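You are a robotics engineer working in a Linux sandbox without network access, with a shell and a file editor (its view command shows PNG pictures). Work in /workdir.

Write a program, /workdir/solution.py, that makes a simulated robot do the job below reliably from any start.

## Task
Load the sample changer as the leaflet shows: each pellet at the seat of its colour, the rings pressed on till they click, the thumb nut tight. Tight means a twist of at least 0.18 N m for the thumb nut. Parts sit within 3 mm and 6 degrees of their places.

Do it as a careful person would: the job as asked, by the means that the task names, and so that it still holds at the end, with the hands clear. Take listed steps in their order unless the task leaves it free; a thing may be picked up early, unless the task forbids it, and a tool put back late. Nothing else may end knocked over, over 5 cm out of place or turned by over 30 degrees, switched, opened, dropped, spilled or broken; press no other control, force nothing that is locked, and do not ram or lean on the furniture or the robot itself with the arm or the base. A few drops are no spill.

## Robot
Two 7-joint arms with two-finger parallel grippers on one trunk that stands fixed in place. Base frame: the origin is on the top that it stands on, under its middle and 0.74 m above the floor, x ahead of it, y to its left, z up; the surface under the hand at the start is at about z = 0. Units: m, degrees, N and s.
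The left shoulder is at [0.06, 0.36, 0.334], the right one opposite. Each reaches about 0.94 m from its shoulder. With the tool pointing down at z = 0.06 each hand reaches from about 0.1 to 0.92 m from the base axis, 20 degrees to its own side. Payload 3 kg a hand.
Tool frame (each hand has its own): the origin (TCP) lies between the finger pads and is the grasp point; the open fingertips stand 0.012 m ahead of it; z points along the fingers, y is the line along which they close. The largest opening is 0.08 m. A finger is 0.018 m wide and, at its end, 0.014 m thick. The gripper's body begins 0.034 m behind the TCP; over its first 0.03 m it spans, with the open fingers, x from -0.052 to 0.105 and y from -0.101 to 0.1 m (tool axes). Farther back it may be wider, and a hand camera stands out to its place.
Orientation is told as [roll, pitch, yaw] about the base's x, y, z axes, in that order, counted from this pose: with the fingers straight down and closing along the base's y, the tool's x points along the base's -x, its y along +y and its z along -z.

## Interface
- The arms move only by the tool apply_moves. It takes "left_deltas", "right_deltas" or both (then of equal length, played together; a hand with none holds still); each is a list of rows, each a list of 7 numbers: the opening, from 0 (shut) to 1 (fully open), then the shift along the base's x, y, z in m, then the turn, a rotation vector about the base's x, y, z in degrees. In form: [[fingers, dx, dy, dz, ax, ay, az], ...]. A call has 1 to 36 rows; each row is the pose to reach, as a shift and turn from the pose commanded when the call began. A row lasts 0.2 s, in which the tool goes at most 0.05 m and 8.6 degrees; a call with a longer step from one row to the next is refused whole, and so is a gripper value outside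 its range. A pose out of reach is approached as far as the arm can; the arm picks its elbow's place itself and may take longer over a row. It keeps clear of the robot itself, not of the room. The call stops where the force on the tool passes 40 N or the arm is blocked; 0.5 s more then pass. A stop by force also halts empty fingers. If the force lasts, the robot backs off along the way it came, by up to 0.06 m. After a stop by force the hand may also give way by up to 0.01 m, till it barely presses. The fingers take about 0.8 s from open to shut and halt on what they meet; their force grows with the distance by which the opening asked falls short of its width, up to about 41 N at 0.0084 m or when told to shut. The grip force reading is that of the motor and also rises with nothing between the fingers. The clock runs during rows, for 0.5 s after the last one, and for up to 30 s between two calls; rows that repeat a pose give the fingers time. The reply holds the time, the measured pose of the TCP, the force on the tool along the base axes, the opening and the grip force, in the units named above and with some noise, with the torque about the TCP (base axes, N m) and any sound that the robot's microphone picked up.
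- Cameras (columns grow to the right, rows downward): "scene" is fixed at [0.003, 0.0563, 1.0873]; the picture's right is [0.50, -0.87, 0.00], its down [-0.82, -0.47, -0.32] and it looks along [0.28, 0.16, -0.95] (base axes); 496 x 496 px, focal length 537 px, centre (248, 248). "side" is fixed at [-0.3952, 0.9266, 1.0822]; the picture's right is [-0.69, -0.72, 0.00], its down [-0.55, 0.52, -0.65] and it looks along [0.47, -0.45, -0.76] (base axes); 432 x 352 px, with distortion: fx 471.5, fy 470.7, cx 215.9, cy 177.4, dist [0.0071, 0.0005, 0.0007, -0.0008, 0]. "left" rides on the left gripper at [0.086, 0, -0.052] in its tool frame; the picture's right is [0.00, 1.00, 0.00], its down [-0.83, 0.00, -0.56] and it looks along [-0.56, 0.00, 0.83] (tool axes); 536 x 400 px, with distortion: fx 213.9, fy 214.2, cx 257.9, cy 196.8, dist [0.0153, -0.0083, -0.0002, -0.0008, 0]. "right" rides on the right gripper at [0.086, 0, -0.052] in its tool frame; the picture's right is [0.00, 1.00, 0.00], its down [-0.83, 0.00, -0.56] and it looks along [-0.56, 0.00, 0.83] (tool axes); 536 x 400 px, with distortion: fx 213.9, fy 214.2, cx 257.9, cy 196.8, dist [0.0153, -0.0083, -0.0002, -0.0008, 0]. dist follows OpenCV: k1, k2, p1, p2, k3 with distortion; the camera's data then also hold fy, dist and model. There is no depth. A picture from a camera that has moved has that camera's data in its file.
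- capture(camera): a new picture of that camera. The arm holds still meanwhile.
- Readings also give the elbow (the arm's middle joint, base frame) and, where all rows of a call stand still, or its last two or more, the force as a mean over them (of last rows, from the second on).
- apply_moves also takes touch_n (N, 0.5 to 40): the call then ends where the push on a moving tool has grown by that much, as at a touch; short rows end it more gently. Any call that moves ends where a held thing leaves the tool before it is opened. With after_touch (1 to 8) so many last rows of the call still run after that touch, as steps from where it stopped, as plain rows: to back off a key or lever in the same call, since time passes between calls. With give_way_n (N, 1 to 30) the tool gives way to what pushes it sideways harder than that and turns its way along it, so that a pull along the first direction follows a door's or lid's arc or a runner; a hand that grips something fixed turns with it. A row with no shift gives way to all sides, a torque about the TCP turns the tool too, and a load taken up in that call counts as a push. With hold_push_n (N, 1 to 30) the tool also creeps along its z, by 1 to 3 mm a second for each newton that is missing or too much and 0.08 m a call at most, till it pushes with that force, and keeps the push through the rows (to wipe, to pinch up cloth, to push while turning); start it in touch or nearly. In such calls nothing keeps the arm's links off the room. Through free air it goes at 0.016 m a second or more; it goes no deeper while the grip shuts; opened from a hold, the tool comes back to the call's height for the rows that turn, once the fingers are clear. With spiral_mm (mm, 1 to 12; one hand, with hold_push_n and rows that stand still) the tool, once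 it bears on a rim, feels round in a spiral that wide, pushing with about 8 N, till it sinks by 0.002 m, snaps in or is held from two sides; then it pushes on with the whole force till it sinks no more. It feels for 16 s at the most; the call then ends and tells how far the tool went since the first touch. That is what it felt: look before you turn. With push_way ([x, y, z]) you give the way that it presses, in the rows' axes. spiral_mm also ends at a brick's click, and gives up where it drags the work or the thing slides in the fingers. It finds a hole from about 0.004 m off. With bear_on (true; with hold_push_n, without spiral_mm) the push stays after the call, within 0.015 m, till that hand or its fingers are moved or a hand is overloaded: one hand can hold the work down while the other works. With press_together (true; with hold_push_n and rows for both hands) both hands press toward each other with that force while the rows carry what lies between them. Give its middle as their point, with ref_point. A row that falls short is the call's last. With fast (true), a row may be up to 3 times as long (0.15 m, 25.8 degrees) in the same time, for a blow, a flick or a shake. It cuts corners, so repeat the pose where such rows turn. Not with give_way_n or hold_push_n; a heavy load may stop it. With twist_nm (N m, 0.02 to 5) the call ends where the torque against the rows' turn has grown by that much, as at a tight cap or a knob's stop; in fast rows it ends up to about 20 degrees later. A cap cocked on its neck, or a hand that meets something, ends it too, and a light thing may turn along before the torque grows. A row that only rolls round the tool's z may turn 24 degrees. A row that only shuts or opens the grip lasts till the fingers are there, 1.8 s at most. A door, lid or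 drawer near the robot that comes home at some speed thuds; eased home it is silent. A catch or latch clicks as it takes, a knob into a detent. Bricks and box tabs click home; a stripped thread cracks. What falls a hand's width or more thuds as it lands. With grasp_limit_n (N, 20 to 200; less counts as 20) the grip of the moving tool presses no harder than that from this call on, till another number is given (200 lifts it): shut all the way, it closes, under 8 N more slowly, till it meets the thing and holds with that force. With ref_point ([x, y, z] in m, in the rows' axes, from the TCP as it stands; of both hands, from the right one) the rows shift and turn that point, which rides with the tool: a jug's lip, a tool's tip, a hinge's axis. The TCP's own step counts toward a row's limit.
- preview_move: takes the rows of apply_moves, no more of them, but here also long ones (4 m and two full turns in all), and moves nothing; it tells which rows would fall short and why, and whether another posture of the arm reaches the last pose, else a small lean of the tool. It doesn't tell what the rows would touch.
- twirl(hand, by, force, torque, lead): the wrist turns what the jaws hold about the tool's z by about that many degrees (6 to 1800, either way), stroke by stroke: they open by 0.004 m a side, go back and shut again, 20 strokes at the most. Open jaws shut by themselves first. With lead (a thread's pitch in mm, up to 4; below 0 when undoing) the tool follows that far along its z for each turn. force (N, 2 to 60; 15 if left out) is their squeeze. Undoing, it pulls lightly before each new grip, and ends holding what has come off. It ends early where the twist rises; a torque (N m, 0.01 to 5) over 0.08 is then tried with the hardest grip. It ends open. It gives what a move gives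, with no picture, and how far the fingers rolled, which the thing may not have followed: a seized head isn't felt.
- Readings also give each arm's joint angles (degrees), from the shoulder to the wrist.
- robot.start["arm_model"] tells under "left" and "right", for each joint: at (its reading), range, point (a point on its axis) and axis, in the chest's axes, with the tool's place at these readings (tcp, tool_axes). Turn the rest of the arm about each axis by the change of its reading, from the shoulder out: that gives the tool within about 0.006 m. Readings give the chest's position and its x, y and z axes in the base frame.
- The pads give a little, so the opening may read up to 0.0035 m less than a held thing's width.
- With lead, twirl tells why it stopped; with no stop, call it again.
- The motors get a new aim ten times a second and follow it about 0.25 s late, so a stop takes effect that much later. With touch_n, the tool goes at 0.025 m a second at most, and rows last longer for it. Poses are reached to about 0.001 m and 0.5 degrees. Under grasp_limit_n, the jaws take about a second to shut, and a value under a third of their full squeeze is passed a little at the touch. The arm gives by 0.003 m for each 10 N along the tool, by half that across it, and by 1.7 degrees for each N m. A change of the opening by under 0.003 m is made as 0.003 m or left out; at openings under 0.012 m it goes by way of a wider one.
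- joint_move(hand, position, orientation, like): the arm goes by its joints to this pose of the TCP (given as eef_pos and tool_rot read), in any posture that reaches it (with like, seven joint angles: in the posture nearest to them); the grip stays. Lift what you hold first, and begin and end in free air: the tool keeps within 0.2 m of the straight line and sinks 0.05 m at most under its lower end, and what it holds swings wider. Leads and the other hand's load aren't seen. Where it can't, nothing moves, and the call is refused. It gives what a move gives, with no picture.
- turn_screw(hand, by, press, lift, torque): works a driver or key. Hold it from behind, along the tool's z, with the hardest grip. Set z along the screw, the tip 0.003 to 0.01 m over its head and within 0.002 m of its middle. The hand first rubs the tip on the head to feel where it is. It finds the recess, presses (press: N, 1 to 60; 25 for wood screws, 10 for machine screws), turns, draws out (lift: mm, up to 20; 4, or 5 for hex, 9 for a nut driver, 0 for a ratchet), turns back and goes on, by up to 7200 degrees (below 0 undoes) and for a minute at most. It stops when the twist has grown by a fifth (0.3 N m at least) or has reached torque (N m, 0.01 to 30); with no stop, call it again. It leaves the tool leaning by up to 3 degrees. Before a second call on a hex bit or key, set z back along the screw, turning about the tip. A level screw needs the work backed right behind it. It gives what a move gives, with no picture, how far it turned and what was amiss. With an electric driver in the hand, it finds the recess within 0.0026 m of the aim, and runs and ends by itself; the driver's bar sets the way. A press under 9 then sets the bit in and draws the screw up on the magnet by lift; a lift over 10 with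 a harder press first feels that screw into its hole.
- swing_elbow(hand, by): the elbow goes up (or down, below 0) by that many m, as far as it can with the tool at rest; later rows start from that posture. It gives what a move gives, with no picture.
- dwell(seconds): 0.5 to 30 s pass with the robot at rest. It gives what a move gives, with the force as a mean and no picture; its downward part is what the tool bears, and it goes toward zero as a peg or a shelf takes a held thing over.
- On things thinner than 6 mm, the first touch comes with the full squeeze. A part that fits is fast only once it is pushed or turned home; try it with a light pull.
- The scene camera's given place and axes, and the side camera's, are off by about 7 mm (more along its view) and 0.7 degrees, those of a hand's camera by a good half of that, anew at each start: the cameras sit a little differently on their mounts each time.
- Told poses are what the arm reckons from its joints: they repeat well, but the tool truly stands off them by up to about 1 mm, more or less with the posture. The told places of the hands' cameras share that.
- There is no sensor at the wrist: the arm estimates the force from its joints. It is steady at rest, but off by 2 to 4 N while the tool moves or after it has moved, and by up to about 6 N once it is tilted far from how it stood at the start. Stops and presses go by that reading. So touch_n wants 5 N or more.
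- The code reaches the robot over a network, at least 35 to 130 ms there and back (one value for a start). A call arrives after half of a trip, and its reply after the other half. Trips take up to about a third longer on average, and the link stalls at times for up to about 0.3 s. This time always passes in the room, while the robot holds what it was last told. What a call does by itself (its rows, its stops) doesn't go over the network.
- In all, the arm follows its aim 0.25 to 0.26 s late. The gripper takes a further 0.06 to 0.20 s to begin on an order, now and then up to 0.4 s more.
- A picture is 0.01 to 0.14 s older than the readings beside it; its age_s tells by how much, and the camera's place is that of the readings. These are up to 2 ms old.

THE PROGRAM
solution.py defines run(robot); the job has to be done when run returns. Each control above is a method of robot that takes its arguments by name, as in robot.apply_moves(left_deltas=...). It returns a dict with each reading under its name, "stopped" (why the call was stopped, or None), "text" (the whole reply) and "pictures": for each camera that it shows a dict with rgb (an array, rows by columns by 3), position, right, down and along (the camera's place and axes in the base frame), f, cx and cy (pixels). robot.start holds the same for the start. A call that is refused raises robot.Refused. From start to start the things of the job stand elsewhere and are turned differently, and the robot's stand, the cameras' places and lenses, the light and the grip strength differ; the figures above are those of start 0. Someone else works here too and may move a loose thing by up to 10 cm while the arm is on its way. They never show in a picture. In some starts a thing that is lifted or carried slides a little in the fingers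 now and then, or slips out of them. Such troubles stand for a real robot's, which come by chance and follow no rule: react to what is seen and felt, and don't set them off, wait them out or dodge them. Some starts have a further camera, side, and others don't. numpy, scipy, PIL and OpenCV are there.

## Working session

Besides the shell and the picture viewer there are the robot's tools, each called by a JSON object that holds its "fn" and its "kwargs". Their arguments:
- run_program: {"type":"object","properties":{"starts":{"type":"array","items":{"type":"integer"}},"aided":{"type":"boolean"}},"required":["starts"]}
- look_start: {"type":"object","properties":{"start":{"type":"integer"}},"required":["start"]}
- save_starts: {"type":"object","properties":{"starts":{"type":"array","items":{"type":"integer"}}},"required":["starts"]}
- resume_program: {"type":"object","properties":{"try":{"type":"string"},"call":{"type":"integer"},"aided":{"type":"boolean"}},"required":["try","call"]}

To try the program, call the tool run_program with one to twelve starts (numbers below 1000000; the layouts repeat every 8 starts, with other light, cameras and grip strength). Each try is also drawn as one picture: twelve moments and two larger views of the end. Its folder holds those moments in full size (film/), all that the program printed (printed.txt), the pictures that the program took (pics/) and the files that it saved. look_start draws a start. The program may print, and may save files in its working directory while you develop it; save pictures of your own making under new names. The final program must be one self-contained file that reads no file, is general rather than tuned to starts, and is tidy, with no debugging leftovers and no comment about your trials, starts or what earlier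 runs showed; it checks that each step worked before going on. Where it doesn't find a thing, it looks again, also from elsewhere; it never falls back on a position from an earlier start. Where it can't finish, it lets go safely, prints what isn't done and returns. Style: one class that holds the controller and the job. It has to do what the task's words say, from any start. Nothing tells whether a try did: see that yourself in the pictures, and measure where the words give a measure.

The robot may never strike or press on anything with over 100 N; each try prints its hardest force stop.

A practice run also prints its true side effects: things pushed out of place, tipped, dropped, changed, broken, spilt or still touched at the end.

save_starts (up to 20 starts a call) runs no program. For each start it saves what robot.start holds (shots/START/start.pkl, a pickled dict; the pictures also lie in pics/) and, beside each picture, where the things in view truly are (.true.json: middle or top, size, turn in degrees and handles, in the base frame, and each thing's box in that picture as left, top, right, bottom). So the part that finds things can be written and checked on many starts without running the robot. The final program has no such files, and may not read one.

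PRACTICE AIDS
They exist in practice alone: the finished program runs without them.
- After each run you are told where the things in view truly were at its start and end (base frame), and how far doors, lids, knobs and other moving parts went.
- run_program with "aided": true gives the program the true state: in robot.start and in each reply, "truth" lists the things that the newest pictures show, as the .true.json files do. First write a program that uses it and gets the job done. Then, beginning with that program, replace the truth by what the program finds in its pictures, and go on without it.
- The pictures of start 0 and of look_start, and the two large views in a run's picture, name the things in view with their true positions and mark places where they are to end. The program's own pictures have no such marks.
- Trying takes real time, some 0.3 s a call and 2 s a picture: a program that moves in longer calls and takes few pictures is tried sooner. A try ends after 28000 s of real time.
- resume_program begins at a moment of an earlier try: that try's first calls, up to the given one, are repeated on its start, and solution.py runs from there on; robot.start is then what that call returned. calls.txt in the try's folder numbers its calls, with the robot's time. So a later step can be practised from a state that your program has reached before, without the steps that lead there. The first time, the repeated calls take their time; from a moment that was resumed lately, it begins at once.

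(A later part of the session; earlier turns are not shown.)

```bash
cd /workdir && cat src/d_find.py
```

```text
    # ---------------------------------------------------------------- fitting outlines

    def nearest_edges(self, view, pixels, normals, reach, rising=False):
        """The strongest edge within reach of each pixel along its normal, and its contrast.

        With rising, only steps from a deep colour to a pale one count.
        """
        offsets = np.arange(-reach - 1.5, reach + 1.6, 0.5)
        profile = self.sample(view.smooth, pixels[:, None] + normals[:, None] * offsets[:, None])
        if rising:
            profile = profile.min(2)
            steps = profile[:, 4:] - profile[:, :-4]
        else:
            steps = np.linalg.norm(profile[:, 4:] - profile[:, :-4], axis=2) / np.sqrt(3)
        offsets, rows = offsets[2:-2], np.arange(len(pixels))
        peaks = (steps[:, 1:-1] >= steps[:, 2:]) & (steps[:, 1:-1] > steps[:, :-2])
        best = 1 + (peaks * steps[:, 1:-1] * np.exp(-0.7 * (offsets[1:-1] / reach) ** 2)).argmax(1)
        before, peak, after = steps[rows, best - 1], steps[rows, best], steps[rows, best + 1]
        shift = offsets[best] + 0.25 * ((before - after) / np.minimum(before - 2 * peak + after, -1e-6)).clip(-1, 1)
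        found = pixels + normals * shift[:, None]
        floor = 3 + 0.04 * profile.reshape(len(pixels), -1).mean(1)
        contrast = np.where(peaks[rows, best - 1] & (self.sample(view.clear, found) > 0.99), peak, 0)
        return found, (contrast / floor - 1).clip(0, 1)

    def fit(self, views, outline, image_of, guess, spread, reaches, rising=False):
        """Fits a model's parameters to the edges in some views.

        outline(view, parameters) gives the model's edge points and their directions in its own frame,
        image_of(view, parameters, points) their pixels; spread is how far each parameter may be off.
        Returns the parameters, the share of the unhidden outline that lies on edges, and their errors.
        """
        guess, spread = np.array(guess, float), np.array(spread, float)
        best = guess
        for reach in reaches:
            matches, seen = [], 0
            for view in views:
                points, directions = outline(view, best)
                pixels = image_of(view, best, points)
                along = image_of(view, best, points + 1e-3 * directions) - pixels
                normals = along[:, ::-1] * [-1, 1] / (np.linalg.norm(along, axis=1)[:, None] + 1e-9)
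                found, weights = self.nearest_edges(view, pixels, normals, reach, rising)
                seen += (self.sample(view.clear, pixels) > 0.99).sum()
                use = weights > 0
                matches.append((view, points[use], found[use], normals[use], weights[use]))
            weights = np.concatenate([match[4] for match in matches])

            def misses(parameters):
                return np.concatenate([((image_of(view, parameters, points) - found) * normals).sum(1)
                                       for view, points, found, normals, _ in matches])

            scale = max(0.35, reach / 4)
            for _ in range(4):
                miss = misses(best)
                slopes = np.stack([(misses(best + step) - miss) * 1e3 for step in np.diag(spread) * 1e-3], 1)
                trust = weights / (1 + (miss / scale) ** 2) / (9 * scale ** 2)
                normal = slopes.T @ (slopes * trust[:, None]) + np.eye(len(best))
                best = best - spread * np.linalg.solve(normal, slopes.T @ (trust * miss) + (best - guess) / spread)
        support = (weights * (abs(misses(best)) < 0.8)).sum() / max(seen, 20)
        return best, support, spread * np.sqrt(np.diag(np.linalg.inv(normal)))

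    @staticmethod
    def circle(radius, z, count=48):
        """Points of a level circle about the origin, and their anticlockwise directions."""
        angles = np.linspace(0, 2 * np.pi, count, endpoint=False)
        out = np.c_[np.cos(angles), np.sin(angles), np.zeros(count)]
        return out * radius + z * UP, np.cross(UP, out)

    @staticmethod
    def screened(eye, points, columns):
        """Whether upright cylinders (x, y, radius, top) stand between an eye and the points."""
        columns = np.reshape(columns, (-1, 4))
        sight = eye - points
        rise = (columns[:, 3] - points[:, 2:]) / np.maximum(sight[:, 2:], 1e-6)
        offsets = columns[:, :2] - points[:, None, :2]
        nearest = np.einsum("nck,nk->nc", offsets, sight[:, :2]) / ((sight[:, :2] ** 2).sum(1)[:, None] + 1e-9)
        gaps = offsets - np.minimum(nearest.clip(0), rise)[..., None] * sight[:, None, :2]
        return ((rise > 0) & (np.linalg.norm(gaps, axis=2) < columns[:, 2])).any(1)

    @staticmethod
    def hue_and_chroma(rgb):
        rgb = np.asarray(rgb, np.float32)
        hsv = cv2.cvtColor(rgb.reshape(-1, 1, 3), cv2.COLOR_RGB2HSV).reshape(rgb.shape)
        return hsv[..., 0], hsv[..., 1] * hsv[..., 2] / (hsv[..., 2] + 10)

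    @staticmethod
    def hue_gaps(hue):
        return abs((np.asarray(hue)[..., None] - list(HUES.values()) + 180) % 360 - 180)

    # ---------------------------------------------------------------- the changer

    def seat_centres(self, pose=(0, 0, 0)):
        angles = pose[2] + np.arange(5) * 2 * np.pi / 5
        return np.c_[pose[0] + SEAT_CIRCLE * np.cos(angles), pose[1] + SEAT_CIRCLE * np.sin(angles), np.zeros(5)]

    def changer_columns(self, pose=(0, 0, 0), without=None):
        """The stud and what the changer holds so far, as upright cylinders (x, y, radius, top)."""
        columns = [[pose[0], pose[1], 0.004, STUD_TOP]]
        for site, centre in zip(self.sites, [*self.seat_centres(pose), pose]):
            columns += [[centre[0], centre[1], SHAPES[kind].radius, SHAPES[kind].rest + SHAPES[kind].height]
                        for kind in site if kind != without]
        return np.array(columns)

    def changer_outline(self, view, pose):
        """The borders of the coloured seats that show, each running with the colour on its left."""
        eye = (view.pos - [pose[0], pose[1], 0]) @ self.turn("z", pose[2])
        points, directions = [], []
        for site, centre in zip(self.sites, self.seat_centres()):
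            for radius, outward in [(SEAT_OUTER, 1)] + ([] if site else [(SEAT_INNER, -1)]):
                rim, along = self.circle(radius, 0)
                wall_shows = outward * ((eye - centre - rim) * rim).sum(1) > 0
                points.append(centre + rim + np.outer(np.where(wall_shows, PLATE_TOP, SEAT_TOP), UP))
                directions.append(outward * along)
        points, directions = np.vstack(points), np.vstack(directions)
        shows = ~self.screened(eye, points, self.changer_columns() + [0, 0, 0.0015, 0])
        return points[shows], directions[shows]

    def image_of_changer(self, view, pose, points):
        return self.image_on_table(view, pose, points + pose[3] * UP)

    def fit_changer(self, view, pose, rough=False):
        """The changer's x, y, angle and apparent lift in one view, and the share of its outline that fits."""
        spread, reaches = ((0.005, 0.005, 0.05, 0.005), (5, 3, 2, 1.5)) if rough else (
            (0.002, 0.002, 0.02, 0.001), (3, 2, 1.5))
        pose, support, errors = self.fit([view], self.changer_outline, self.image_of_changer, pose, spread, reaches,
                                         rising=True)
        return pose, support * (errors[:2].max() < 0.4 * spread[0])

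    def spot_changer(self, view, near=(0.3, 0), half=0.6):
        """Searches a view for five coloured rings round a middle; gives pose, support and colours, or None."""
        step = 0.002
        points = self.grid(near, half, step, SEAT_TOP - 0.002)
        pixels = self.project(view, points)
        usable = (self.sample(view.clear, pixels) > 0.99) & (self.grain(view, points) < 0.0045)
        usable &= self.on_table(points) & ~self.behind_leaflet(view, points)
        chroma = self.hue_and_chroma(self.sample(view.smooth, pixels))[1]
        radii = np.linalg.norm(self.grid((0, 0), 0.032, step, 0), axis=2)
        band, around = (abs(radii - 0.023) < 0.0025), (abs(radii - 0.03) < 0.002)
        rings = cv2.filter2D(chroma, -1, (band / band.sum() - around / around.sum()).astype(np.float32))
        rings = maximum_filter(rings.clip(0, 0.25) * usable, 2)
        found = []
        for angle in np.radians(np.arange(0, 72, 3.0)):
            shifts = np.round(self.seat_centres((0, 0, angle))[:, :2] / step).astype(int)
            score = sum(np.roll(rings, (-dy, -dx), (0, 1)) for dx, dy in shifts)
            _, top, _, (col, row) = cv2.minMaxLoc(score)
            found.append((top, *points[row, col, :2], angle, 0.0))
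        score, *pose = max(found)
        if score < 0.35:
            return None
        pose, support = self.fit_changer(view, pose, rough=True)
        rims = self.seat_centres()[:, None] + self.circle(0.023, SEAT_TOP)[0]
        pixels = self.image_of_changer(view, pose, rims)
        hue, chroma = self.hue_and_chroma(self.sample(view.smooth, pixels))
        weights = (chroma - 0.2).clip(0) * (self.sample(view.clear, pixels) > 0.99)
        votes = ((self.hue_gaps(hue) < 22) * weights[..., None]).mean(1)
        _, order = linear_sum_assignment(votes, maximize=True)
        if support < 0.4 or (votes[np.arange(5), order] > 0.03).sum() < 4:
            return None
        return Bag(pose=pose, support=support, colours=[list(HUES)[i] for i in order])

    def calibrate(self, arm, views, pose):
        """Fits the hand camera's place on its mount together with the changer's pose; gives that pose."""
        def image_of(view, parameters, points):
            self.pose_camera(view, parameters[4:])
            return self.image_of_changer(view, parameters, points)

        both = np.r_[pose[:3], 0, arm.calibration]
        spread = np.r_[0.01, 0.01, 0.1, 1e-4, [0.005] * 3, [0.01] * 3]
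        seats = self.seat_centres() + SEAT_TOP * UP
        first = least_squares(lambda change: np.concatenate(
            [(image_of(view, both + change * spread, seats) - view.seats).ravel() for view in views] + [change]),
            np.zeros(10), loss="soft_l1").x
        both, _, _ = self.fit(views, self.changer_outline, image_of, both + first * spread, spread, (2.5, 2, 1.5),
                              rising=True)
        arm.calibration = both[4:]
        for view in views:
            self.pose_camera(view, arm.calibration)
        return both[:4]

    # ---------------------------------------------------------------- loose parts

    def part_outline(self, kind, eye):
        """The edges of a part that show from an eye, both counted from the middle of its foot."""
        shape = SHAPES[kind]
        distance = np.hypot(eye[0], eye[1]) + 1e-9
        points, directions = [], []
        for radius, z, side in shape.rims:
            rim, along = self.circle(radius, z, 20 + int(radius * 1500))
            facing = (rim[:, :2] @ eye[:2] - radius ** 2) / radius
            shows = (side * facing > 0) | (side == 0)
            points.append(rim[shows])
            directions.append(along[shows])
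        if distance > 1.5 * shape.radius:
            heights = np.arange(0.002, shape.wall - 0.001, 0.003)
            for side in (1, -1):
                angle = np.arctan2(eye[1], eye[0]) + side * np.arccos(shape.radius / distance)
                points.append(np.outer(heights, UP) + shape.radius * np.array([np.cos(angle), np.sin(angle), 0]))
                directions.append(np.tile(UP, (len(heights), 1)))
        return np.vstack(points), np.vstack(directions)

    def agreement(self, view, points, directions):
        """How well the picture's edges run along outlines (last axis but one), from -1 to 1."""
        pixels = self.project(view, points)
        along = self.project(view, points + 1e-3 * directions) - pixels
        along = along[..., 0] + 1j * along[..., 1]
        clear = self.sample(view.clear, pixels)
        match = -(self.sample(view.flow, pixels) * np.conj(along / (abs(along) + 1e-9)) ** 2).real
        return (match * clear).sum(-1) / np.maximum(clear.sum(-1), 0.7 * clear.shape[-1])

    def in_sight(self, view, points, grain=0.0045):
        """Whether a view shows points near the table's top well enough to find parts there."""
        flat = points.reshape(-1, 3)
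        good = (self.sample(view.clear, self.project(view, flat)) > 0.99) & (self.grain(view, flat) < grain)
        good &= self.on_table(flat) & ~self.behind_leaflet(view, flat) & ~self.under_robot(flat)
        if self.changer is not None:
            pose = self.changer.pose
            columns = np.vstack([[pose[0], pose[1], PLATE_RADIUS, SEAT_TOP], self.changer_columns(pose)])
            good[good] = ~self.screened(view.pos, flat[good], columns)
        return good.reshape(points.shape[:-1])

    def chances(self, view):
        """Per cell of the table, how likely a view is to reveal a part that stands there."""
        return self.in_sight(view, self.cells) * ((0.005 - self.grain(view, self.cells)) / 0.003).clip(0, 0.9)

    def round_spots(self, view):
        """Places at the parts' height round which the edges run in circles."""
        step, level = 0.0016, 0.018
        shown = self.cells[self.in_sight(view, self.cells)]
        if not len(shown):
            return []
        low, high = shown.min(0) - 0.04, shown.max(0) + 0.04
        x, y = np.meshgrid(np.arange(low[0], high[0], step), np.arange(low[1], high[1], step))
        points = np.stack([x, y, np.full_like(x, level)], -1)
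        pixels = self.project(view, points)
        floor = EDGE_FLOOR * step / self.grain(view, points).clip(0.7 * step, 2 * step)
        field = self.edge_field(self.sample(view.smooth, pixels), floor) * self.sample(view.clear, pixels)
        patch = self.grid((0, 0), 0.0256, step, 0) @ [1, 1j, 0]
        score = 0
        for radius in (0.0115, 0.014, 0.017, 0.0205):
            band = np.exp(-((abs(patch) - radius) / 0.0015) ** 2)
            kernel = band / band.sum() * np.exp(2j * np.angle(patch))
            score = np.maximum(score, cv2.filter2D(field.real, -1, kernel.real)
                               + cv2.filter2D(field.imag, -1, kernel.imag))
        peaks = (score == maximum_filter(score, 9)) & (score > 0.27)
        spots = points[peaks][np.argsort(-score[peaks])]
        return spots[self.in_sight(view, spots)][:60]

    def colour_round(self, view, centre, radius):
        """The colours along a level circle, where the view shows it."""
        pixels = self.project(view, centre + self.circle(radius, 0, 24)[0])
        clear = self.sample(view.clear, pixels) > 0.5
        return self.sample(view.smooth, pixels[clear] if clear.any() else pixels)

    def colour_of(self, view, kind, foot):
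        """The name of the colour that a part at this place has, or None if it can't be of that kind."""
        shape = SHAPES[kind]
        face = self.colour_round(view, foot + shape.height * UP, shape.face)
        hue, chroma = self.hue_and_chroma(np.median(face, 0))
        if kind == "pellet":
            name = list(HUES)[self.hue_gaps(hue).argmin()]
            return name if self.hue_gaps(hue).min() < 28 and chroma > (0.38 if name == "blue" else 0.2) else None
        top = np.median(face.mean(1))
        middle = np.median(self.colour_round(view, foot + shape.height * UP, 0.001).mean(1))
        ground = np.percentile(self.colour_round(view, foot + 0.004 * UP, shape.radius + 0.011).mean(1), 65)
        if kind in ("ring", "nut"):
            return "black" if top < 0.7 * ground and chroma < 0.3 else None
        bored = middle < 0.88 * top
        return "grey" if top > 0.5 * ground and chroma < 0.24 and bored == (kind != "cup") else None

    def match_part(self, view, kind, foot, reach=3):
        """The best match for a kind of part within a few pixels of a place, or None."""
        grain = float(self.grain(view, foot))
        step = np.clip(grain, 0.0007, 0.0015)
        shifts = self.grid((0, 0), reach * step, step, 0).reshape(-1, 1, 3)
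        points, directions = self.part_outline(kind, view.pos - foot)
        scores = self.agreement(view, foot + shifts + points, directions)
        foot = foot + shifts[scores.argmax(), 0]
        colour = self.colour_of(view, kind, foot) if scores.max() > 0.8 * SHAPES[kind].least else None
        if colour is None:
            return None
        return Bag(kind=kind, colour=colour, foot=foot, score=scores.max() - SHAPES[kind].least, missed=0,
                   error=grain + self.camera_error(view))

    def camera_error(self, view):
        if view.name not in HANDS:
            return 0.018
        return 0.001 if self.arms[view.name].calibrated else 0.008

    def detect(self, view):
        """The loose parts that a view shows standing on the table or the card."""
        options = []
        for spot in self.round_spots(view):
            hue, chroma = self.hue_and_chroma(np.median(self.colour_round(view, spot - 0.012 * UP, 0.024), 0))
            on_card = not (chroma > 0.14 and abs(hue - HUES["blue"]) < 25)
            for kind, shape in SHAPES.items():
                base = CARD_TOP if kind == "pellet" and on_card else 0.0
                for level in (shape.height, min(shape.height, 0.018) - 0.005):
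                    point = view.pos + (spot - view.pos) * (view.pos[2] - base - level) / (view.pos[2] - spot[2])
                    options.append(self.match_part(view, kind, point - level * UP))
        parts = []
        for part in sorted((part for part in options if part and part.score > 0),
                           key=lambda part: -part.score - SHAPES[part.kind].least):
            if not any(self.overlap(part, other) for other in parts):
                parts.append(part)
        return parts

    @staticmethod
    def overlap(part, other):
        apart = np.linalg.norm(part.foot[:2] - other.foot[:2])
        return apart < SHAPES[part.kind].radius + SHAPES[other.kind].radius - 0.003

    def take_stock(self, view):
        """Brings the list of loose parts up to date with a view."""
        seen = self.detect(view)
        self.unseen *= 1 - self.chances(view)
        costs = np.array([[(np.linalg.norm(old.foot[:2] - new.foot[:2]) + 0.012 * (old.kind != new.kind))
                           / (0.022 + old.error + new.error) for new in seen] for old in self.parts])
        costs = costs.reshape(len(self.parts), len(seen))
        pairs = {i: j for i, j in zip(*linear_sum_assignment(costs.clip(0, 1))) if costs[i, j] < 1}
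        for i, old in enumerate(self.parts):
            if i in pairs:
                new = seen[pairs[i]]
                moved = np.linalg.norm(old.foot[:2] - new.foot[:2]) > 2 * (old.error + new.error)
                if new.error < 1.2 * old.error or moved:
                    vars(old).update(vars(new))
            elif self.in_sight(view, old.foot + self.circle(0.025 + old.error, 0.012, 10)[0], 0.0028).all():
                old.missed += 1
        self.parts = [part for part in self.parts if part.missed < 2
                      and np.linalg.norm(part.foot[:2] - self.changer.pose[:2]) > PLATE_RADIUS]
        self.parts += [new for j, new in enumerate(seen) if j not in pairs.values()
                       and not any(self.overlap(new, old) and old.error < new.error for old in self.parts)]

    def fit_part(self, views, kind, foot, spread=(0.002, 0.002, 0.0007)):
        """The middle of an upright part's foot by its edges, and the share of its outline that fits."""
        foot, support, _ = self.fit(views, lambda view, foot: self.part_outline(kind, view.pos - foot),
                                    lambda view, foot, points: self.project(view, foot + points),
                                    foot, spread, (3, 2, 1.5))
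        return foot, support

    def locate(self, view, kind, foot, reach):
        """Like fit_part, for a part that may be some way off: of the best few matches, the one that fits best."""
        shifts = self.grid((0, 0), reach, 0.0008, 0)
        points, directions = self.part_outline(kind, view.pos - foot)
        scores = self.agreement(view, foot + shifts[:, :, None] + points, directions)
        peaks = scores == maximum_filter(scores, 3)
        fits = [self.fit_part([view], kind, foot + shift) for shift in shifts[peaks][np.argsort(-scores[peaks])[:3]]]
        return max(fits, key=lambda fit: fit[1] + self.agreement(view, fit[0] + points, directions))

    def held_points(self, grip, points):
        """A held part's points as seen from the TCP, in axes that are level while the tool points down.

        A grip is the middle of the part's foot in those axes, and its lean about the jaws' line.
        """
        grip = np.asarray(grip)
        return points @ np.swapaxes(self.turn("y", grip[..., 3]), -1, -2) + grip[..., None, :3]

    def measure_grip(self, view, held):
        """How a part sits between the fingers, and the share of its outline that fits.

        A slide along the part's axis is the likely change; any other has to fit clearly better.
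        """
        view = Bag(**vars(view) | {"clear": view.past_fingers})
        level = view.tool_rot @ TOOL_DOWN

        def outline(_, grip):
            eye = ((view.pos - view.tool_pos) @ level - grip[:3]) @ self.turn("y", grip[3])
            return self.part_outline(held.kind, eye)

        def image_of(_, grip, points):
            return self.project(view, view.tool_pos + self.held_points(grip, points) @ level.T)

        def best_of(grips, spread):
            placed = self.held_points(grips, points) @ level.T
            ahead = self.held_points(grips, points + directions) @ level.T
            scores = self.agreement(view, view.tool_pos + placed, ahead - placed)
            scores -= np.linalg.norm((grips - held.grip) * [12, 0, 12, 0.4], axis=1)
            grip, support, _ = self.fit([view], outline, image_of, grips[scores.argmax()], spread, (2, 1.5))
            return grip, support

        points, directions = outline(view, held.grip)
        down = np.r_[self.turn("y", held.grip[3]) @ -UP, 0]
        slid = best_of(held.grip + np.outer(np.arange(0, 0.009, 0.0005), down), (0.0003, 0.0007, 0.0003, 0.003))
        turned = best_of(np.array([[*(self.turn("y", lean) @ held.grip[:3] + [x, 0, z]), held.grip[3] + lean]
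                                   for lean in np.radians([0, -4, 4, -8, 8, -12, 12, -17, 17, -23, 23])
                                   for x, z, _ in self.grid((0, 0), 0.009, 0.001, 0).reshape(-1, 3)]),
                         (0.001, 0.0007, 0.001, 0.03))
        return turned if turned[1] > slid[1] + 0.22 else slid
```

```bash
cd /workdir && cat src/e_plan.py
```

```text
    # ---------------------------------------------------------------- free room

    def other(self, arm):
        return self.arms[HANDS[arm.name == HANDS[0]]]

    def load_balls(self, held, sheet=True):
        """Balls that fill a held part, in the tool frame."""
        shape = SHAPES[held.kind]
        size = min(shape.radius, shape.height / 2 + 0.003)
        centres = [self.circle(shape.radius - 0.85 * size, z, 8)[0]
                   for z in np.linspace(0.6 * size, shape.height - 0.6 * size, 1 + round(shape.height / 0.015))]
        if held.kind == "cover" and sheet:
            centres += [self.circle(radius, 0.004, round(radius * 330))[0] for radius in (0.038, 0.06, 0.079)]
        centres = self.held_points(held.grip, np.vstack(centres)) @ TOOL_DOWN
        return np.c_[centres, np.full(len(centres), size)]

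    def body(self, arm, q, width, held=None):
        """Centres and radii of the balls round an arm with its fingers and its load."""
        centres, radii = self.balls(arm, q)
        pos, rot = self.tool_pose(arm, q)
        more = np.vstack([self.finger_balls(width)] + ([self.load_balls(held)] if held else []))
        ends = pos[:, None] + more[:, :3] @ rot.transpose(0, 2, 1)
        return np.concatenate([centres, ends], 1), np.r_[radii, more[:, 3]]

    def columns(self, without=None):
        """All that stands on the table, but for the leaflet, as upright cylinders (x, y, radius, top)."""
        columns = []
        for part in self.parts:
            if part is not without:
                shape, (x, y, z) = SHAPES[part.kind], part.foot
                columns.append([x, y, shape.radius + min(part.error, 0.004), z + shape.height])
                if part.kind == "cover":
                    columns.append([x, y, COVER_RADIUS, z + 0.004])
        if self.changer is not None:
            x, y = self.changer.pose[:2]
            top = SHAPES["cover"].rest + 0.004 if "cover" in self.sites[5] else SEAT_TOP
            columns += [[x, y, PLATE_RADIUS, top], *self.changer_columns(self.changer.pose, without)]
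        return np.reshape(columns, (-1, 4))

    @staticmethod
    def ball_gap(centres, radii, others, sizes):
        """Per posture, the least gap between its balls and some fixed ones."""
        gaps = (cdist(centres.reshape(-1, 3), others) - sizes).min(1).reshape(centres.shape[:2])
        return (gaps - radii).min(1)

    def arm_gap(self, arm, centres, radii):
        """Per posture of the other arm's balls, the room to spare toward this arm as it stands."""
        own, sizes = self.body(arm, arm.q[None], arm.width, arm.held)
        return self.ball_gap(centres, radii, own[0], self.padded(sizes))

    @staticmethod
    def padded(radii):
        """The radii of an arm's balls with the room that the other arm leaves round them."""
        return radii + np.where(np.arange(len(radii)) < ELBOW_BALL, BODY_MARGIN, ARM_MARGIN)

    def gaps(self, arm, q, width, held=None, without=None, working=False):
        """Per posture, the room to spare toward the robot and the room, and the gap to the job's things.

        While working, the other arm counts as out of the way and the fingertips may skim what is below them.
        """
        centres, radii = self.body(arm, q, width, held)
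        other, hand = self.other(arm), len(ARM_BALLS)
        fingers = hand + len(HAND_BALLS)
        load = fingers + 2 * len(FINGER_BALLS)
        low = arm.foot[:, 2] < 0.15
        spare = [self.ball_gap(centres[:, ELBOW_BALL:limit], radii[ELBOW_BALL:limit], fixed[:, :3], fixed[:, 3] + margin)
                 for fixed, margin, limit in (
                     (STAND_BALLS, STAND_MARGIN, None), (other.foot, BODY_MARGIN, None),
                     (np.vstack([arm.foot[low], other.foot[low]]), FOOT_MARGIN, load))]
        if not working:
            spare.append(self.arm_gap(other, centres, radii))
        between = np.linalg.norm(centres[:, WRIST_BALL:, None] - centres[:, None, :11], axis=3)
        spare.append((between - radii[WRIST_BALL:, None] - radii[:11]).min((1, 2)) - BODY_MARGIN)
        local = (centres - self.table.centre) @ self.table.axes
        bottoms = centres[..., 2] - radii
        spare.append((TABLE_SIZE[0] / 2 - local[..., 0] - radii).min(1) - WALL_MARGIN)
        overhang = (abs(local[..., :2]) - np.array(TABLE_SIZE) / 2).max(2)
        spare.append(np.maximum(0.16 - overhang, np.minimum(bottoms - 0.28, 0.5 - overhang)).min(1))
        spare.append(bottoms[:, ELBOW_BALL:hand].min(1) - 0.05)
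        wide, deep, high = LEAFLET_SIZE
        if self.leaflet is None:
            beyond = np.maximum(bottoms - high - 0.01, -0.1 - local[..., 0] - radii)
            spare.append(beyond[:, ELBOW_BALL:].min(1) - LEAFLET_MARGIN)
        else:
            x, y, z = np.moveaxis((centres - self.leaflet.foot) @ self.leaflet.axes, 2, 0)
            slope = np.max([(z * deep - x * high) / np.hypot(deep, high), z - high, x - deep - 0.04], 0)
            side = abs(y) - wide / 2
            outside = np.hypot(slope.clip(0), side.clip(0)) + np.maximum(slope, side).clip(None, 0)
            spare.append((outside - radii).min(1) - LEAFLET_MARGIN)
        columns = np.vstack([[0, 0, 9, 0 if working else SHAPES["spacer"].height], self.columns(without)])
        centres[:, fingers:load, 2] += 0.007 * working
        ends = centres[:, 18:].reshape(-1, 3)
        side, above = cdist(ends[:, :2], columns[:, :2]) - columns[:, 2], ends[:, 2:] - columns[:, 3]
        outside = (np.hypot(side.clip(0), above.clip(0)) + np.maximum(side, above).clip(None, 0)).min(1)
        return np.min(spare, 0), (outside.reshape(len(q), len(radii) - 18) - radii[18:]).min(1)

    # ---------------------------------------------------------------- planning

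    def strain(self, arm, q):
        """How awkward postures are: near a joint's stop, near a singular pose, or with the elbow swung far."""
        weakest = np.linalg.svd(self.jacobian(q) * np.repeat([1, 0.3], 3)[:, None], compute_uv=False)[:, -1]
        return (3 * (1 - self.leeway(arm, q) / 0.3).clip(0) ** 2 + 4 * (1 - weakest / 0.09).clip(0) ** 2
                + 0.4 * abs(q[:, 4]) + 0.2 * abs(q[:, 2]))

    def approaches(self, arm, foot, grip, width, rise, held=None, without=None, slant=False):
        """Postures from which the hand can come down by rise till a gripped part stands at foot.

        It comes straight down, or with slant along the fingers. Gives the postures above and below,
        and what each costs, the cheapest first.
        """
        lean = -grip[3]
        if abs(lean) < 0.05:
            top = self.rolled(arm, self.postures(arm, foot + (rise - grip[2]) * UP, TOOL_DOWN))
        else:
            tools = [self.attitude(yaw, lean) for yaw in np.radians(np.arange(0, 360, 10))]
            top = np.vstack([self.postures(arm, foot + rise * (-tool[:, 2] if slant else UP)
                                           - tool @ TOOL_DOWN @ grip[:3], tool, 0.4) for tool in tools])
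        way = self.tool_pose(arm, top)[1][:, :, 2] if slant else -UP
        return self.descents(arm, top, rise * way, width, held, without)

    def descents(self, arm, top, way, width, held=None, without=None):
        """Those of the postures from which a straight way down is free; as approaches."""
        middle = self.follow(arm, top, way / 2, 2)
        bottom = self.follow(arm, middle, way / 2, 2)
        drift = self.tool_pose(arm, bottom)[0] - self.tool_pose(arm, top)[0] - way
        good = (np.minimum(self.leeway(arm, top), self.leeway(arm, bottom)) > 0.035)
        good &= (np.linalg.norm(drift, axis=1) < 0.004) & (abs(bottom - top).max(1) < 0.6)
        spare, gap = np.ones(len(top)), np.ones(len(top))
        for q, load in ((bottom, None), (top, held), (middle, None)):
            if good.any():
                more = self.gaps(arm, q[good], width, load, without, working=True)
                spare[good], gap[good] = np.minimum(spare[good], more[0]), np.minimum(gap[good], more[1])
                good &= (spare > 0) & (gap > 0.001)
        top, bottom, spare, gap = top[good], bottom[good], spare[good], gap[good]
        cost = self.strain(arm, bottom) + 2 * (1 - spare / 0.04).clip(0) ** 2 + 8 * (1 - spare / 0.013).clip(0)
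        cost += 3 * (1 - gap / 0.008).clip(0) ** 2 + self.bad_luck(arm, top)
        order = np.argsort(cost)
        return Bag(top=top[order], bottom=bottom[order], cost=cost[order])

    def bad_luck(self, arm, q):
        """A cost for postures, and for poses of the tool, like those from which something went wrong before."""
        (pos, rot), (places, turns) = self.tool_pose(arm, q), self.tool_pose(arm, arm.shunned)
        alike = (cdist(pos, places) < 0.015) & (cdist(rot.reshape(-1, 9), turns.reshape(-1, 9)) < 0.3)
        return 3 * (self.distances(q, arm.shunned) < 0.3).sum(1) + 5 * alike.sum(1)

    @staticmethod
    def distances(first, second):
        return cdist(first * JOINT_WEIGHTS, second * JOINT_WEIGHTS)

    def stations(self, arm):
        """Postures with the tool pointing down, spread over the arm's reach: to pass, to look and to wait."""
        if arm.stations is None:
            found = []
            while len(found) < 600:
                away, angle = self.random.uniform(0.12, 0.72), self.random.uniform(-np.pi, np.pi)
                pos = np.array([away * np.cos(angle), away * np.sin(angle), self.random.uniform(0.09, 0.48)])
                pos[:2] += arm.shoulder[:2]
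                if self.on_table(pos) or (away < 0.4 and pos[2] > 0.33):
                    q = self.postures(arm, pos, TOOL_DOWN)
                    q[:, 6] = self.random.uniform(arm.low[6] + 0.3, arm.high[6] - 0.3, len(q))
                    found += list(q[np.argsort(self.strain(arm, q) + self.random.uniform(0, 2.5, len(q)))[:2]])
            arm.stations = np.array(found)
        return arm.stations

    def passage(self, arm, ends, slack):
        """A function that tells, per pair of postures, what share of the straight joint move between them is free.

        Near the given ends of a route, less room will do. The slack is how much more than there the tool may lean;
        it also limits how high a part is carried.
        """
        width = max(arm.width, arm.fingers * FULL_OPENING)
        spare, gap = self.gaps(arm, ends, width, arm.held)
        pos, rot = self.tool_pose(arm, ends)
        steepest = np.arccos(-rot[:, 2, 2].clip(-1, 1)).max() + slack
        highest = pos[:, 2].max() + (0.6 * slack ** 2 if arm.held else 1)

        def free(q):
            near = (1 - self.distances(q, ends) / 0.3).clip(0)
            least_spare = 0.012 + (near * (spare - 0.016)).clip(None, 0).min(1)
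            least_gap = 0.018 + (near * (gap - 0.022)).clip(None, 0).min(1)
            has_spare, has_gap = self.gaps(arm, q, width, arm.held)
            pos, rot = self.tool_pose(arm, q)
            modest = (-rot[:, 2, 2] > np.cos(steepest)) & (pos[:, 2] < highest)
            return (has_spare > least_spare) & (has_gap > least_gap) & modest

        def advance(first, second):
            first, way = np.broadcast_arrays(first, second - first)
            steps = 0.025 / (np.linalg.norm(way * JOINT_WEIGHTS, axis=1) + 1e-9)
            shares, going = np.zeros(len(way)), np.arange(len(way))
            while len(going):
                ahead = (shares[going, None] + steps[going, None] * np.arange(1, 9)).clip(0, 1)
                q = first[going, None] + ahead[..., None] * way[going, None]
                passed = free(q.reshape(-1, 7)).reshape(-1, 8).cumprod(1)
                shares[going] = np.maximum(shares[going], (ahead * passed).max(1))
                going = going[(passed[:, -1] > 0) & (shares[going] < 1)]
            return shares

        return advance

    def waypoints(self, arm, trees, effort):
        """Postures to grow the search trees toward: first the goals, then detours over the direct way, then any."""
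        start, goal = trees[0].q[0], trees[1].q[0]
        if effort == 0:
            return trees[1].q[:4]
        if effort < 3:
            line = np.linspace(start, goal, 5)
            line = np.vstack([line, np.c_[line[1:4, :6], [start[6], start[6], goal[6]]]])
            return np.vstack([self.follow(arm, line, rise * effort ** 2 * UP, 6) for rise in (0.03, 0.06)])
        grown = np.vstack([self.random.choice(tree.q, 7) for tree in trees])
        grown = self.follow(arm, grown + self.random.normal(0, 0.25, grown.shape), 0.05 * UP)
        return np.vstack([grown, self.random.choice(self.stations(arm), 12), self.random.uniform(
            arm.low, arm.high, (3, 7))])

    def route(self, arm, goals, costs, slack, patience):
        """Postures to pass on straight joint moves to one of some goals, the cheapest first; or None."""
        advance = self.passage(arm, np.vstack([arm.q, goals]), slack)
        trees = [Bag(q=arm.q[None], parent=[-1], cost=np.zeros(1)), Bag(q=goals, parent=[-1] * len(goals), cost=costs)]
        for effort in range(patience):
            targets = self.waypoints(arm, trees, effort).clip(arm.low + 0.04, arm.high - 0.04)
            tips = {}
            for side in (0, 1) if effort % 2 == 0 else (1, 0):
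                tree = trees[side]
                near = (self.distances(targets, tree.q) + (0.9 if effort < 3 else 0.05) * tree.cost).argmin(1)
                shares = advance(tree.q[near], targets)
                targets = tree.q[near] + shares[:, None] * (targets - tree.q[near])
                lengths = np.linalg.norm((targets - tree.q[near]) * JOINT_WEIGHTS, axis=1)
                tips[side] = len(tree.q) + np.arange(len(targets))
                tree.q, tree.cost = np.vstack([tree.q, targets]), np.r_[tree.cost, tree.cost[near] + lengths + 0.05]
                tree.parent += list(near)
            if (shares == 1).any():
                best = np.where(shares == 1, trees[0].cost[tips[0]] + trees[1].cost[tips[1]], np.inf).argmin()
                halves = [self.branch(trees[side], tips[side][best]) for side in (0, 1)]
                path = halves[0][::-1] + halves[1][1:]
                return self.shortened(self.shortened(path[::-1], advance)[::-1], advance)[1:]
        return None

    @staticmethod
    def branch(tree, node):
        """The postures from a node of a search tree back to its root."""
        path = []
        while node >= 0:
            path.append(tree.q[node])
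            node = tree.parent[node]
        return path

    @staticmethod
    def shortened(path, advance):
        """A path with its corners cut."""
        kept, rest = [path[0]], np.array(path[1:])
        while len(rest):
            skip = np.flatnonzero(advance(kept[-1], rest) == 1).max(initial=0)
            corner = rest[skip]
            rest = rest[skip + 1:]
            if len(rest):
                beyond = np.linspace(corner, rest[0], 6)[:-1]
                corner = beyond[np.flatnonzero(advance(kept[-1], beyond) == 1).max(initial=0)]
            kept.append(corner)
        return kept
```

```bash
cd /workdir && cat src/f_move.py; cat devtail.py; cat build.py
```

```text
    # ---------------------------------------------------------------- moving

    def move(self, arm, pos=None, rot=None, step=0.03, **options):
        """Takes the tool along a straight line, in rows of about a step at the most; gives the reply."""
        shift = np.zeros(3) if pos is None else pos - arm.pos
        turn = np.zeros(3) if rot is None else Rotation.from_matrix(rot @ arm.rot.T).as_rotvec(degrees=True)
        count = min(int(max(np.linalg.norm(shift) / step, np.linalg.norm(turn) / 6)) + 1, 36)
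        rows = np.c_[np.full(count, arm.fingers), np.outer(np.arange(1, count + 1) / count, np.r_[shift, turn])]
        reply = self.read(self.robot.apply_moves(**{arm.name + "_deltas": rows.tolist()}, **options))
        self.check_hold(arm, reply)
        return reply

    def reach(self, arm, pos, rot=None, within=0.002, **options):
        """Moves the tool to a place and makes up for what it falls short; tells whether it is there."""
        for _ in range(3):
            stopped = self.move(arm, pos, rot, **options)["stopped"]
            if stopped or np.linalg.norm(arm.pos - pos) < within:
                break
        return np.linalg.norm(arm.pos - pos) < max(within, 0.002)

    def set_fingers(self, arm, width):
        arm.fingers = min(width / FULL_OPENING, 1.0)
        self.move(arm)

    def check_hold(self, arm, reply):
        """Raises if the part has left the fingers, and marks where to look for it."""
        if arm.held and (arm.width < 2 * SHAPES[arm.held.kind].radius - 0.008 or "left the" in str(reply["stopped"])):
            kind, arm.held = arm.held.kind, None
            self.suspect(arm.pos)
            raise RuntimeError(f"the {kind} slipped out of the fingers")

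    def travel(self, arm, goals, costs):
        """Brings an arm by joint moves to one of some postures, a cheap one if it can; tells whether it got there."""
        picked = []
        costs = costs + 0.5 * self.distances(goals, arm.q[None])[:, 0]
        for i in np.argsort(costs):
            if len(picked) < 16 and (self.distances(goals[i:i + 1], goals[picked]) > 0.25).all():
                picked.append(i)
        goals, costs = goals[picked], 2 * costs[picked] - self.distances(goals[picked], arm.q[None])[:, 0]
        for _ in range(3 if picked else 0):
            good = costs < costs[0] + 3
            path = (self.route(arm, goals[good], costs[good], 0.35 if arm.held else 0.7, 14)
                    or self.route(arm, goals, costs, 1.0, 50))
            if path is None:
                return False
            legs = []
            for first, second in zip([arm.q] + path, path):
                count = 1 + int((abs(second - first) / np.r_[[0.7] * 6, 2.2]).max())
                legs += list(np.linspace(first, second, count + 1)[1:])
            if all(self.swing(arm, q) for q in legs):
                return True
            costs = costs + 4 * (self.distances(goals, path[-1][None])[:, 0] < 0.3)
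            goals, costs = goals[np.argsort(costs)], np.sort(costs)
        return False

    def swing(self, arm, q):
        """One joint move, or rows along the same way if that is refused; tells whether it ended as asked."""
        pos, rot = self.tool_pose(arm, q[None])
        angles = Rotation.from_matrix(rot[0] @ TOOL_DOWN).as_euler("xyz", degrees=True)
        try:
            reply, leeway = self.robot.joint_move(hand=arm.name, position=pos[0].tolist(), orientation=angles.tolist(),
                                                  like=np.degrees(q).tolist()), 0.2
        except self.robot.Refused:
            count = min(2 + int(abs(q - arm.q).sum() / 0.07), 36)
            places, turns = self.tool_pose(arm, np.linspace(arm.q, q, count + 1)[1:])
            turns = Rotation.from_matrix(turns @ arm.rot.T).as_rotvec(degrees=True)
            rows = np.c_[np.full(count, arm.fingers), places - arm.pos, turns]
            reply, leeway = self.robot.apply_moves(**{arm.name + "_deltas": rows.tolist()}), 0.45
        self.check_hold(arm, self.read(reply))
        return not reply["stopped"] and abs(arm.q - q).max() < leeway and np.linalg.norm(arm.pos - pos[0]) < 0.012

    def free_stations(self, arm, lowest):
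        q = self.stations(arm)
        q = q[self.tool_pose(arm, q)[0][:, 2] > lowest]
        spare, gap = self.gaps(arm, q, FULL_OPENING, arm.held)
        return q[(spare > 0.025) & (gap > 0.03) & (self.distances(q, arm.shunned) > 0.3).all(1)]

    def make_way(self, arm, needed):
        """Sends the other arm to wait high up, away from the changer and from some postures that this one needs."""
        idle = self.other(arm)
        q = np.vstack([idle.q, self.free_stations(idle, 0.26)])
        centres, radii = self.balls(idle, q)
        busy = np.linspace(arm.shoulder, np.r_[self.changer.pose[:2], 0.15], 5)
        busy = np.vstack([busy, busy + 0.3 * UP, np.linspace(arm.shoulder, [0, 0, 0.3], 3)])
        room = self.ball_gap(centres[:, ELBOW_BALL:], radii[ELBOW_BALL:], busy, 0)
        own, sizes = self.body(arm, needed, FULL_OPENING, arm.held)
        spare = self.ball_gap(centres, self.padded(radii), own.reshape(-1, 3), np.tile(sizes, len(needed)))
        costs = 25 * (0.3 - room).clip(0) + 200 * (0.04 - spare).clip(0) + 0.5 * self.strain(idle, q)
        if costs[0] > costs.min() + 1.5 or spare[0] < min(0.015, spare.max() - 0.005):
            self.travel(idle, q[1:], costs[1:])

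    def go(self, arm, ways):
        """Brings an arm to the upper end of one of the best of some approaches."""
        idle = self.other(arm)
        costs = ways.cost + 0.5 * self.distances(ways.top, arm.q[None])[:, 0]
        for attempt in range(3 if len(costs) else 0):
            best = costs.argmin()
            ends = np.array([ways.top[best], ways.bottom[best]])
            sweep = np.vstack([np.linspace(arm.q, ends[0], 6), ends[1]])
            if attempt or self.arm_gap(idle, *self.body(arm, sweep, FULL_OPENING, arm.held)).min() < 0.04:
                self.make_way(arm, ends)
            clear = np.minimum(*(self.arm_gap(idle, *self.body(arm, q, arm.width, arm.held))
                                 for q in (ways.top, ways.bottom))) > 0
            if self.travel(arm, ways.top[clear], ways.cost[clear]):
                return
            costs += 5 * (self.distances(ways.top, ends[:1])[:, 0] < 0.6)
        arm.shunned = np.vstack([arm.shunned, ways.top[np.argsort(ways.cost)[:6]]])
        raise RuntimeError(f"the {arm.name} arm finds no free way")

    # ---------------------------------------------------------------- looking

    def look(self, camera):
        if camera in HANDS:
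            self.check_hold(self.arms[camera], self.read(self.robot.dwell(seconds=0.5)))
        return self.make_view(camera, self.robot.capture(camera=camera)["pictures"][camera])

    def suspect(self, place):
        """Marks the table round a place as worth a new look."""
        apart = np.linalg.norm(self.cells[:, :2] - place[:2], axis=1)
        self.unseen = 0.1 * self.unseen + np.exp(-(apart / 0.11) ** 2) + 0.02 * np.exp(-apart / 0.3)

    def prospect(self, arm, q):
        """The chances that the hand's camera would have in a posture."""
        pos, rot = self.tool_pose(arm, q[None])
        view = Bag(**vars(arm.lens), tool_pos=pos[0], tool_rot=rot[0])
        self.pose_camera(view, arm.calibration)
        posts = [[0, 0, 0.04, 0.9]] + [[*each.shoulder[:2], 0.08, 0.42] for each in self.arms.values()]
        return self.chances(view) * ~self.screened(view.pos, self.cells, posts)

    def look_elsewhere(self, lowest=0.15):
        """Takes a hand's camera to where it shows the most of what is unseen; gives the view."""
        options = []
        for arm in self.arms.values():
            q = self.free_stations(arm, lowest)[:250]
            gains = np.array([self.prospect(arm, each) @ self.unseen for each in q])
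            away = self.distances(q, arm.q[None])[:, 0]
            gains *= self.random.uniform(0.85, 1, len(q)) * (away > 0.2) / (1 + 0.15 * away)
            options += [(gains[i], arm, q[i]) for i in np.argsort(-gains)[:3]]
        for _, arm, q in sorted(options, key=lambda option: -option[0]):
            if self.travel(arm, q[None], np.zeros(1)):
                self.unseen *= 1 - 0.4 * self.prospect(arm, q)
                return self.look(arm.name)
            arm.shunned = np.vstack([arm.shunned, q])
        raise RuntimeError("no camera can be brought to a new place")

    def survey(self):
        """Finds the wall, the leaflet, the changer and the loose parts."""
        pictures = self.robot.start["pictures"]
        views = [self.make_view(name, picture) for name, picture in pictures.items()]
        self.find_wall(views)
        for view in views:
            if view.name in HANDS:
                arm = self.arms[view.name]
                arm.lens = Bag(name=view.name, focal=view.focal, centre=view.centre, dist=view.dist,
                               clear=np.ones_like(view.clear))
                self.reach(arm, np.r_[arm.pos[:2], max(arm.pos[2], 0.34)], within=0.01)
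        sightings = []
        for count in range(18):
            views.append(self.look_elsewhere(0.33))
            self.unseen *= 1 - self.chances(views[-1])
            sightings.append(self.spot_changer(views[-1]))
            if count % 3 == 2:
                views += [self.look(name) for name in pictures if name not in HANDS]
                sightings.append(self.spot_changer(views[-1]))
            if count >= 5 and any(sightings):
                self.find_leaflet(views)
                if self.leaflet is not None:
                    break
        else:
            raise RuntimeError("the leaflet or the changer isn't to be seen")
        self.changer = max(filter(None, sightings), key=lambda seen: seen.support)
        self.find_wall(views)
        for view in sorted(views, key=lambda view: view.name in HANDS):
            self.take_stock(view)
        for arm in self.arms.values():
            self.calibrate_hand(arm)
        for _ in range(3):
            if all(sum(part.kind == kind for part in self.parts) >= len(self.sites_of(kind)) for kind in SHAPES):
                break
            self.take_stock(self.look_elsewhere())

    def over_changer(self, arm):
        """Postures from which the hand's camera shows the whole changer, as approaches without a way down."""
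        offsets = np.vstack([np.zeros(3), self.circle(0.04, 0, 5)[0], self.circle(0.08, 0.02, 7)[0]])
        centre = np.r_[self.changer.pose[:2], 0]
        spots = np.vstack([centre + offsets + z * UP for z in (0.145, 0.19)])
        q = np.vstack([self.rolled(arm, self.postures(arm, spot, TOOL_DOWN, 0.6), 25) for spot in spots])
        ways = self.descents(arm, q, np.zeros(3), FULL_OPENING, arm.held)
        pos, rot = self.tool_pose(arm, ways.top)
        ahead, aside = np.einsum("nj,njk->kn", centre - pos, rot)[:2] * [[-1], [1]]
        ways.cost += (np.hypot(ahead + 0.015, 0.7 * aside) / 0.05) ** 2
        ways.cost += 5 * (self.gaps(arm, ways.top, FULL_OPENING, arm.held, working=True)[1] < 0.025)
        return ways

    def calibrate_hand(self, arm):
        """Looks at the changer from four sides to learn how the camera sits on this hand."""
        views, given = [], arm.calibration
        for _ in range(12):
            ways = self.over_changer(arm)
            pos, rot = self.tool_pose(arm, ways.top)
            for view in views:
                ways.cost += 4 * np.exp(3 * (rot[:, :, 0] @ view.tool_rot[:, 0] - 1))
                ways.cost += 1.5 * np.exp(-(np.linalg.norm(pos - view.tool_pos, axis=1) / 0.04) ** 2)
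            self.go(arm, ways)
            before, view = self.changer.pose, self.look(arm.name)
            if not self.follow_changer(view):
                self.search_changer(arm)
                continue
            view.seats = self.image_of_changer(view, self.changer.pose, self.seat_centres() + SEAT_TOP * UP)
            moved = np.linalg.norm(self.changer.pose[:2] - before[:2]) > 0.03
            views = [view] if moved else views[-3:] + [view]
            if len(views) == 4:
                pose = self.calibrate(arm, views, self.changer.pose)
                checks = [self.fit_changer(view, pose) for view in views]
                if all(support > 0.5 and np.linalg.norm(fit[:2] - pose[:2]) < 0.001 for fit, support in checks):
                    self.changer.pose, arm.calibrated = pose, True
                    return self.take_stock(view)
                arm.calibration = given
        raise RuntimeError(f"the {arm.name} hand's camera doesn't show the changer well")

    def follow_changer(self, view, within=0.15):
        """Measures the changer anew; tells whether the view shows it."""
        pose, support = self.fit_changer(view, np.r_[self.changer.pose[:3], 0])
        if support < 0.55 or not self.arms[view.name].calibrated:
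            seen = self.spot_changer(view, self.changer.pose, within)
            if seen is not None and seen.support > support - 0.1:
                seen.pose[2] += seen.colours.index(self.changer.colours[0]) * 2 * np.pi / 5
                pose, support = self.fit_changer(view, seen.pose)
        if support > 0.4:
            self.changer.pose = pose
        return support > 0.4

    def search_changer(self, arm):
        """Looks for the changer from elsewhere, when it doesn't show from where this arm is."""
        arm.shunned = np.vstack([arm.shunned, arm.q])
        self.suspect(self.changer.pose)
        for _ in range(8):
            view = self.look_elsewhere(0.25)
            if self.follow_changer(view, 0.4):
                return
            self.unseen *= 1 - self.chances(view)
        raise RuntimeError("the changer isn't to be seen")


# ======== development harness ========
import pickle as _pk, time as _tm, traceback as _tb, os as _os
np.set_printoptions(suppress=True, linewidth=250, precision=4)
_LOG = [None]
def _w(*a):
    if _LOG[0]: print(*a, file=_LOG[0], flush=True)
def _f(x, d=0):
    if isinstance(x, Bag):
        if hasattr(x, 'shoulder'): return x.name
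        if hasattr(x, 'image'): return 'view%s' % getattr(x, 'n', '')
        if hasattr(x, 'top'): return 'ways(%d,%s)' % (len(x.cost), np.round(x.cost.min(initial=99), 1))
        return '{' + ' '.join('%s=%s' % (k, _f(v)) for k, v in vars(x).items()) + '}'
    if isinstance(x, np.ndarray): return str(np.round(x, 4)).replace('\n', '') if x.size < 11 else 'arr%s' % (x.shape,)
    if isinstance(x, (list, tuple)): return '(' + ', '.join(_f(v) for v in x[:7]) + ')'
    if isinstance(x, (float, np.floating)): return '%.4g' % x
    return str(x)[:200]
class _Rec:
    def __init__(s, robot):
        s.r = robot; s.start = robot.start; s.Refused = robot.Refused; s.n = 0; s.pics = 0
        s.f = open('rec.pkl', 'wb') if type(robot).__name__ != 'Replay' else None
        s.dump('start', {}, robot.start)
    def dump(s, name, kw, o):
        if s.f is None: return
        if isinstance(o, dict):
            o = dict(o); o['pictures'] = {k: dict(p, rgb=cv2.imencode('.png', p['rgb'])[1]) for k, p in o.get('pictures', {}).items()}
        _pk.dump((name, kw, o), s.f); s.f.flush()
    def __getattr__(s, name):
        def call(**kw):
            s.n += 1; t = _tm.time()
            try: o = getattr(s.r, name)(**kw)
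            except s.Refused as e:
                s.dump(name, kw, str(e)); _w('   #%d %s REFUSED %s' % (s.n, name, e)); raise
            s.dump(name, kw, o)
            h = kw.get('hand') or ('left' if 'left_deltas' in kw else 'right' if 'right_deltas' in kw else None)
            if h:
                rows = kw.get(h + '_deltas')
                a = ('n%d g%.2f d%s' % (len(rows), rows[-1][0], np.round(np.array(rows[-1][1:4]) * 1e3, 1)) if rows else
                     'dq%s' % np.round(np.array(o[h + '_joint angles']) - kw['like']).astype(int) if 'like' in kw else '')
                opt = {k: v for k, v in kw.items() if k not in ('hand', h + '_deltas', 'like', 'position', 'orientation')}
                ex = {k: v for k, v in o.items() if not k.startswith(('left_', 'right_', 'chest')) and k not in ('text', 'time', 'pictures', 'stopped', 'truth') and 'allow' not in k}
                _w('   #%d t%.0f r%.1f %s %s %s %s -> %s %s F%s w%.4f %s %s' % (s.n, o['time'], _tm.time() - t, name[:5], h[0], a, opt or '',
                   np.round(np.array(o[h + '_eef_pos']) * 1e3, 1), np.array(o[h + '_tool_rot']), np.array(o[h + '_ft_force']), o[h + '_gripper_width'], 'STOP ' + str(o['stopped']) if o['stopped'] else '', ex or ''))
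            return o
        return call
def _wrap(name, enter=False):
    fn = getattr(SampleChangerJob, name, None)
    if fn is None: return
    def g(self, *a, **k):
        t = _tm.process_time()
        if enter: _w('>', name, _f(a))
        try: r = fn(self, *a, **k)
        except RuntimeError as e:
            _w('!', name, e); raise
        if name == 'look': r.n = self.robot.n; return r
        if name == 'take_stock':
            _w(' =', name, _f(a), a[0].name, {k: sum(p.kind == k for p in self.parts) for k in SHAPES}); return r
        if name == 'survey':
            _w(' = table', _f(self.table), 'leaflet', _f(self.leaflet), 'changer', _f(self.changer))
            for p in self.parts: _w('     ', _f(p))
        if name == 'calibrate': _w('     cal', _f(a[0].calibration))
        if name == 'route' and r is not None: return r
        if not enter or r is not None: _w(' =', name, '' if enter else _f(a[:2]), '->', _f(r) if name != 'route' else r and len(r), 'cpu%.1f' % (_tm.process_time() - t))
        return r
    setattr(SampleChangerJob, name, g)
for _n in 'survey take place set_aside calibrate_hand tighten press_ring search_changer make_way look_elsewhere'.split(): _wrap(_n, True)
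for _n in 'look take_stock choose fit_part fit_changer measure_grip calibrate route inspect'.split(): _wrap(_n)
_choose = SampleChangerJob.choose
def _saving(self, *a):
    if self.robot.f is not None:
        _pk.dump({k: v for k, v in vars(self).items() if k != 'robot'}, open('state%d.pkl' % self.robot.n, 'wb'))
        _w('state', self.robot.n)
    return _choose(self, *a)
SampleChangerJob.choose = _saving
_spot = SampleChangerJob.spot_changer
def _quiet(self, *a, **k):
    f, _LOG[0] = _LOG[0], None
    try: return _spot(self, *a, **k)
    finally: _LOG[0] = f
SampleChangerJob.spot_changer = _quiet
def run(robot):
    _LOG[0] = open('log.txt', 'w'); t = _tm.time()
    rec = _Rec(robot)
    try:
        if RESUME:
            job = SampleChangerJob.__new__(SampleChangerJob); vars(job).update(_pk.load(open(RESUME, 'rb'))); job.robot = rec
            job.survey = lambda: None
        else:
            job = SampleChangerJob(rec)
        job.run()
    except BaseException:
        _w(_tb.format_exc()); print(_tb.format_exc()[-600:])
    print('calls', rec.n, 'real %.0f cpu %.0f' % (_tm.time() - t, _tm.process_time()))
import sys,os
ORDER=['a_head','a_const','a_init','b_kin','c_view','d_find','e_plan','f_move','g_job']
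def source(): return ''.join(open(f'/workdir/src/{n}.py').read() for n in ORDER if os.path.exists(f'/workdir/src/{n}.py'))
if __name__=='__main__':
    s=source()
    if sys.argv[1:2]==['dev']:
        s+='\nRESUME=%r\n'%(os.path.abspath(sys.argv[2]) if len(sys.argv)>2 else None)+open('/workdir/devtail.py').read()
        for f in sys.argv[3:]: s+=open(f).read()
    compile(s,'solution.py','exec')
    open('/workdir/solution.py','w').write(s)
```

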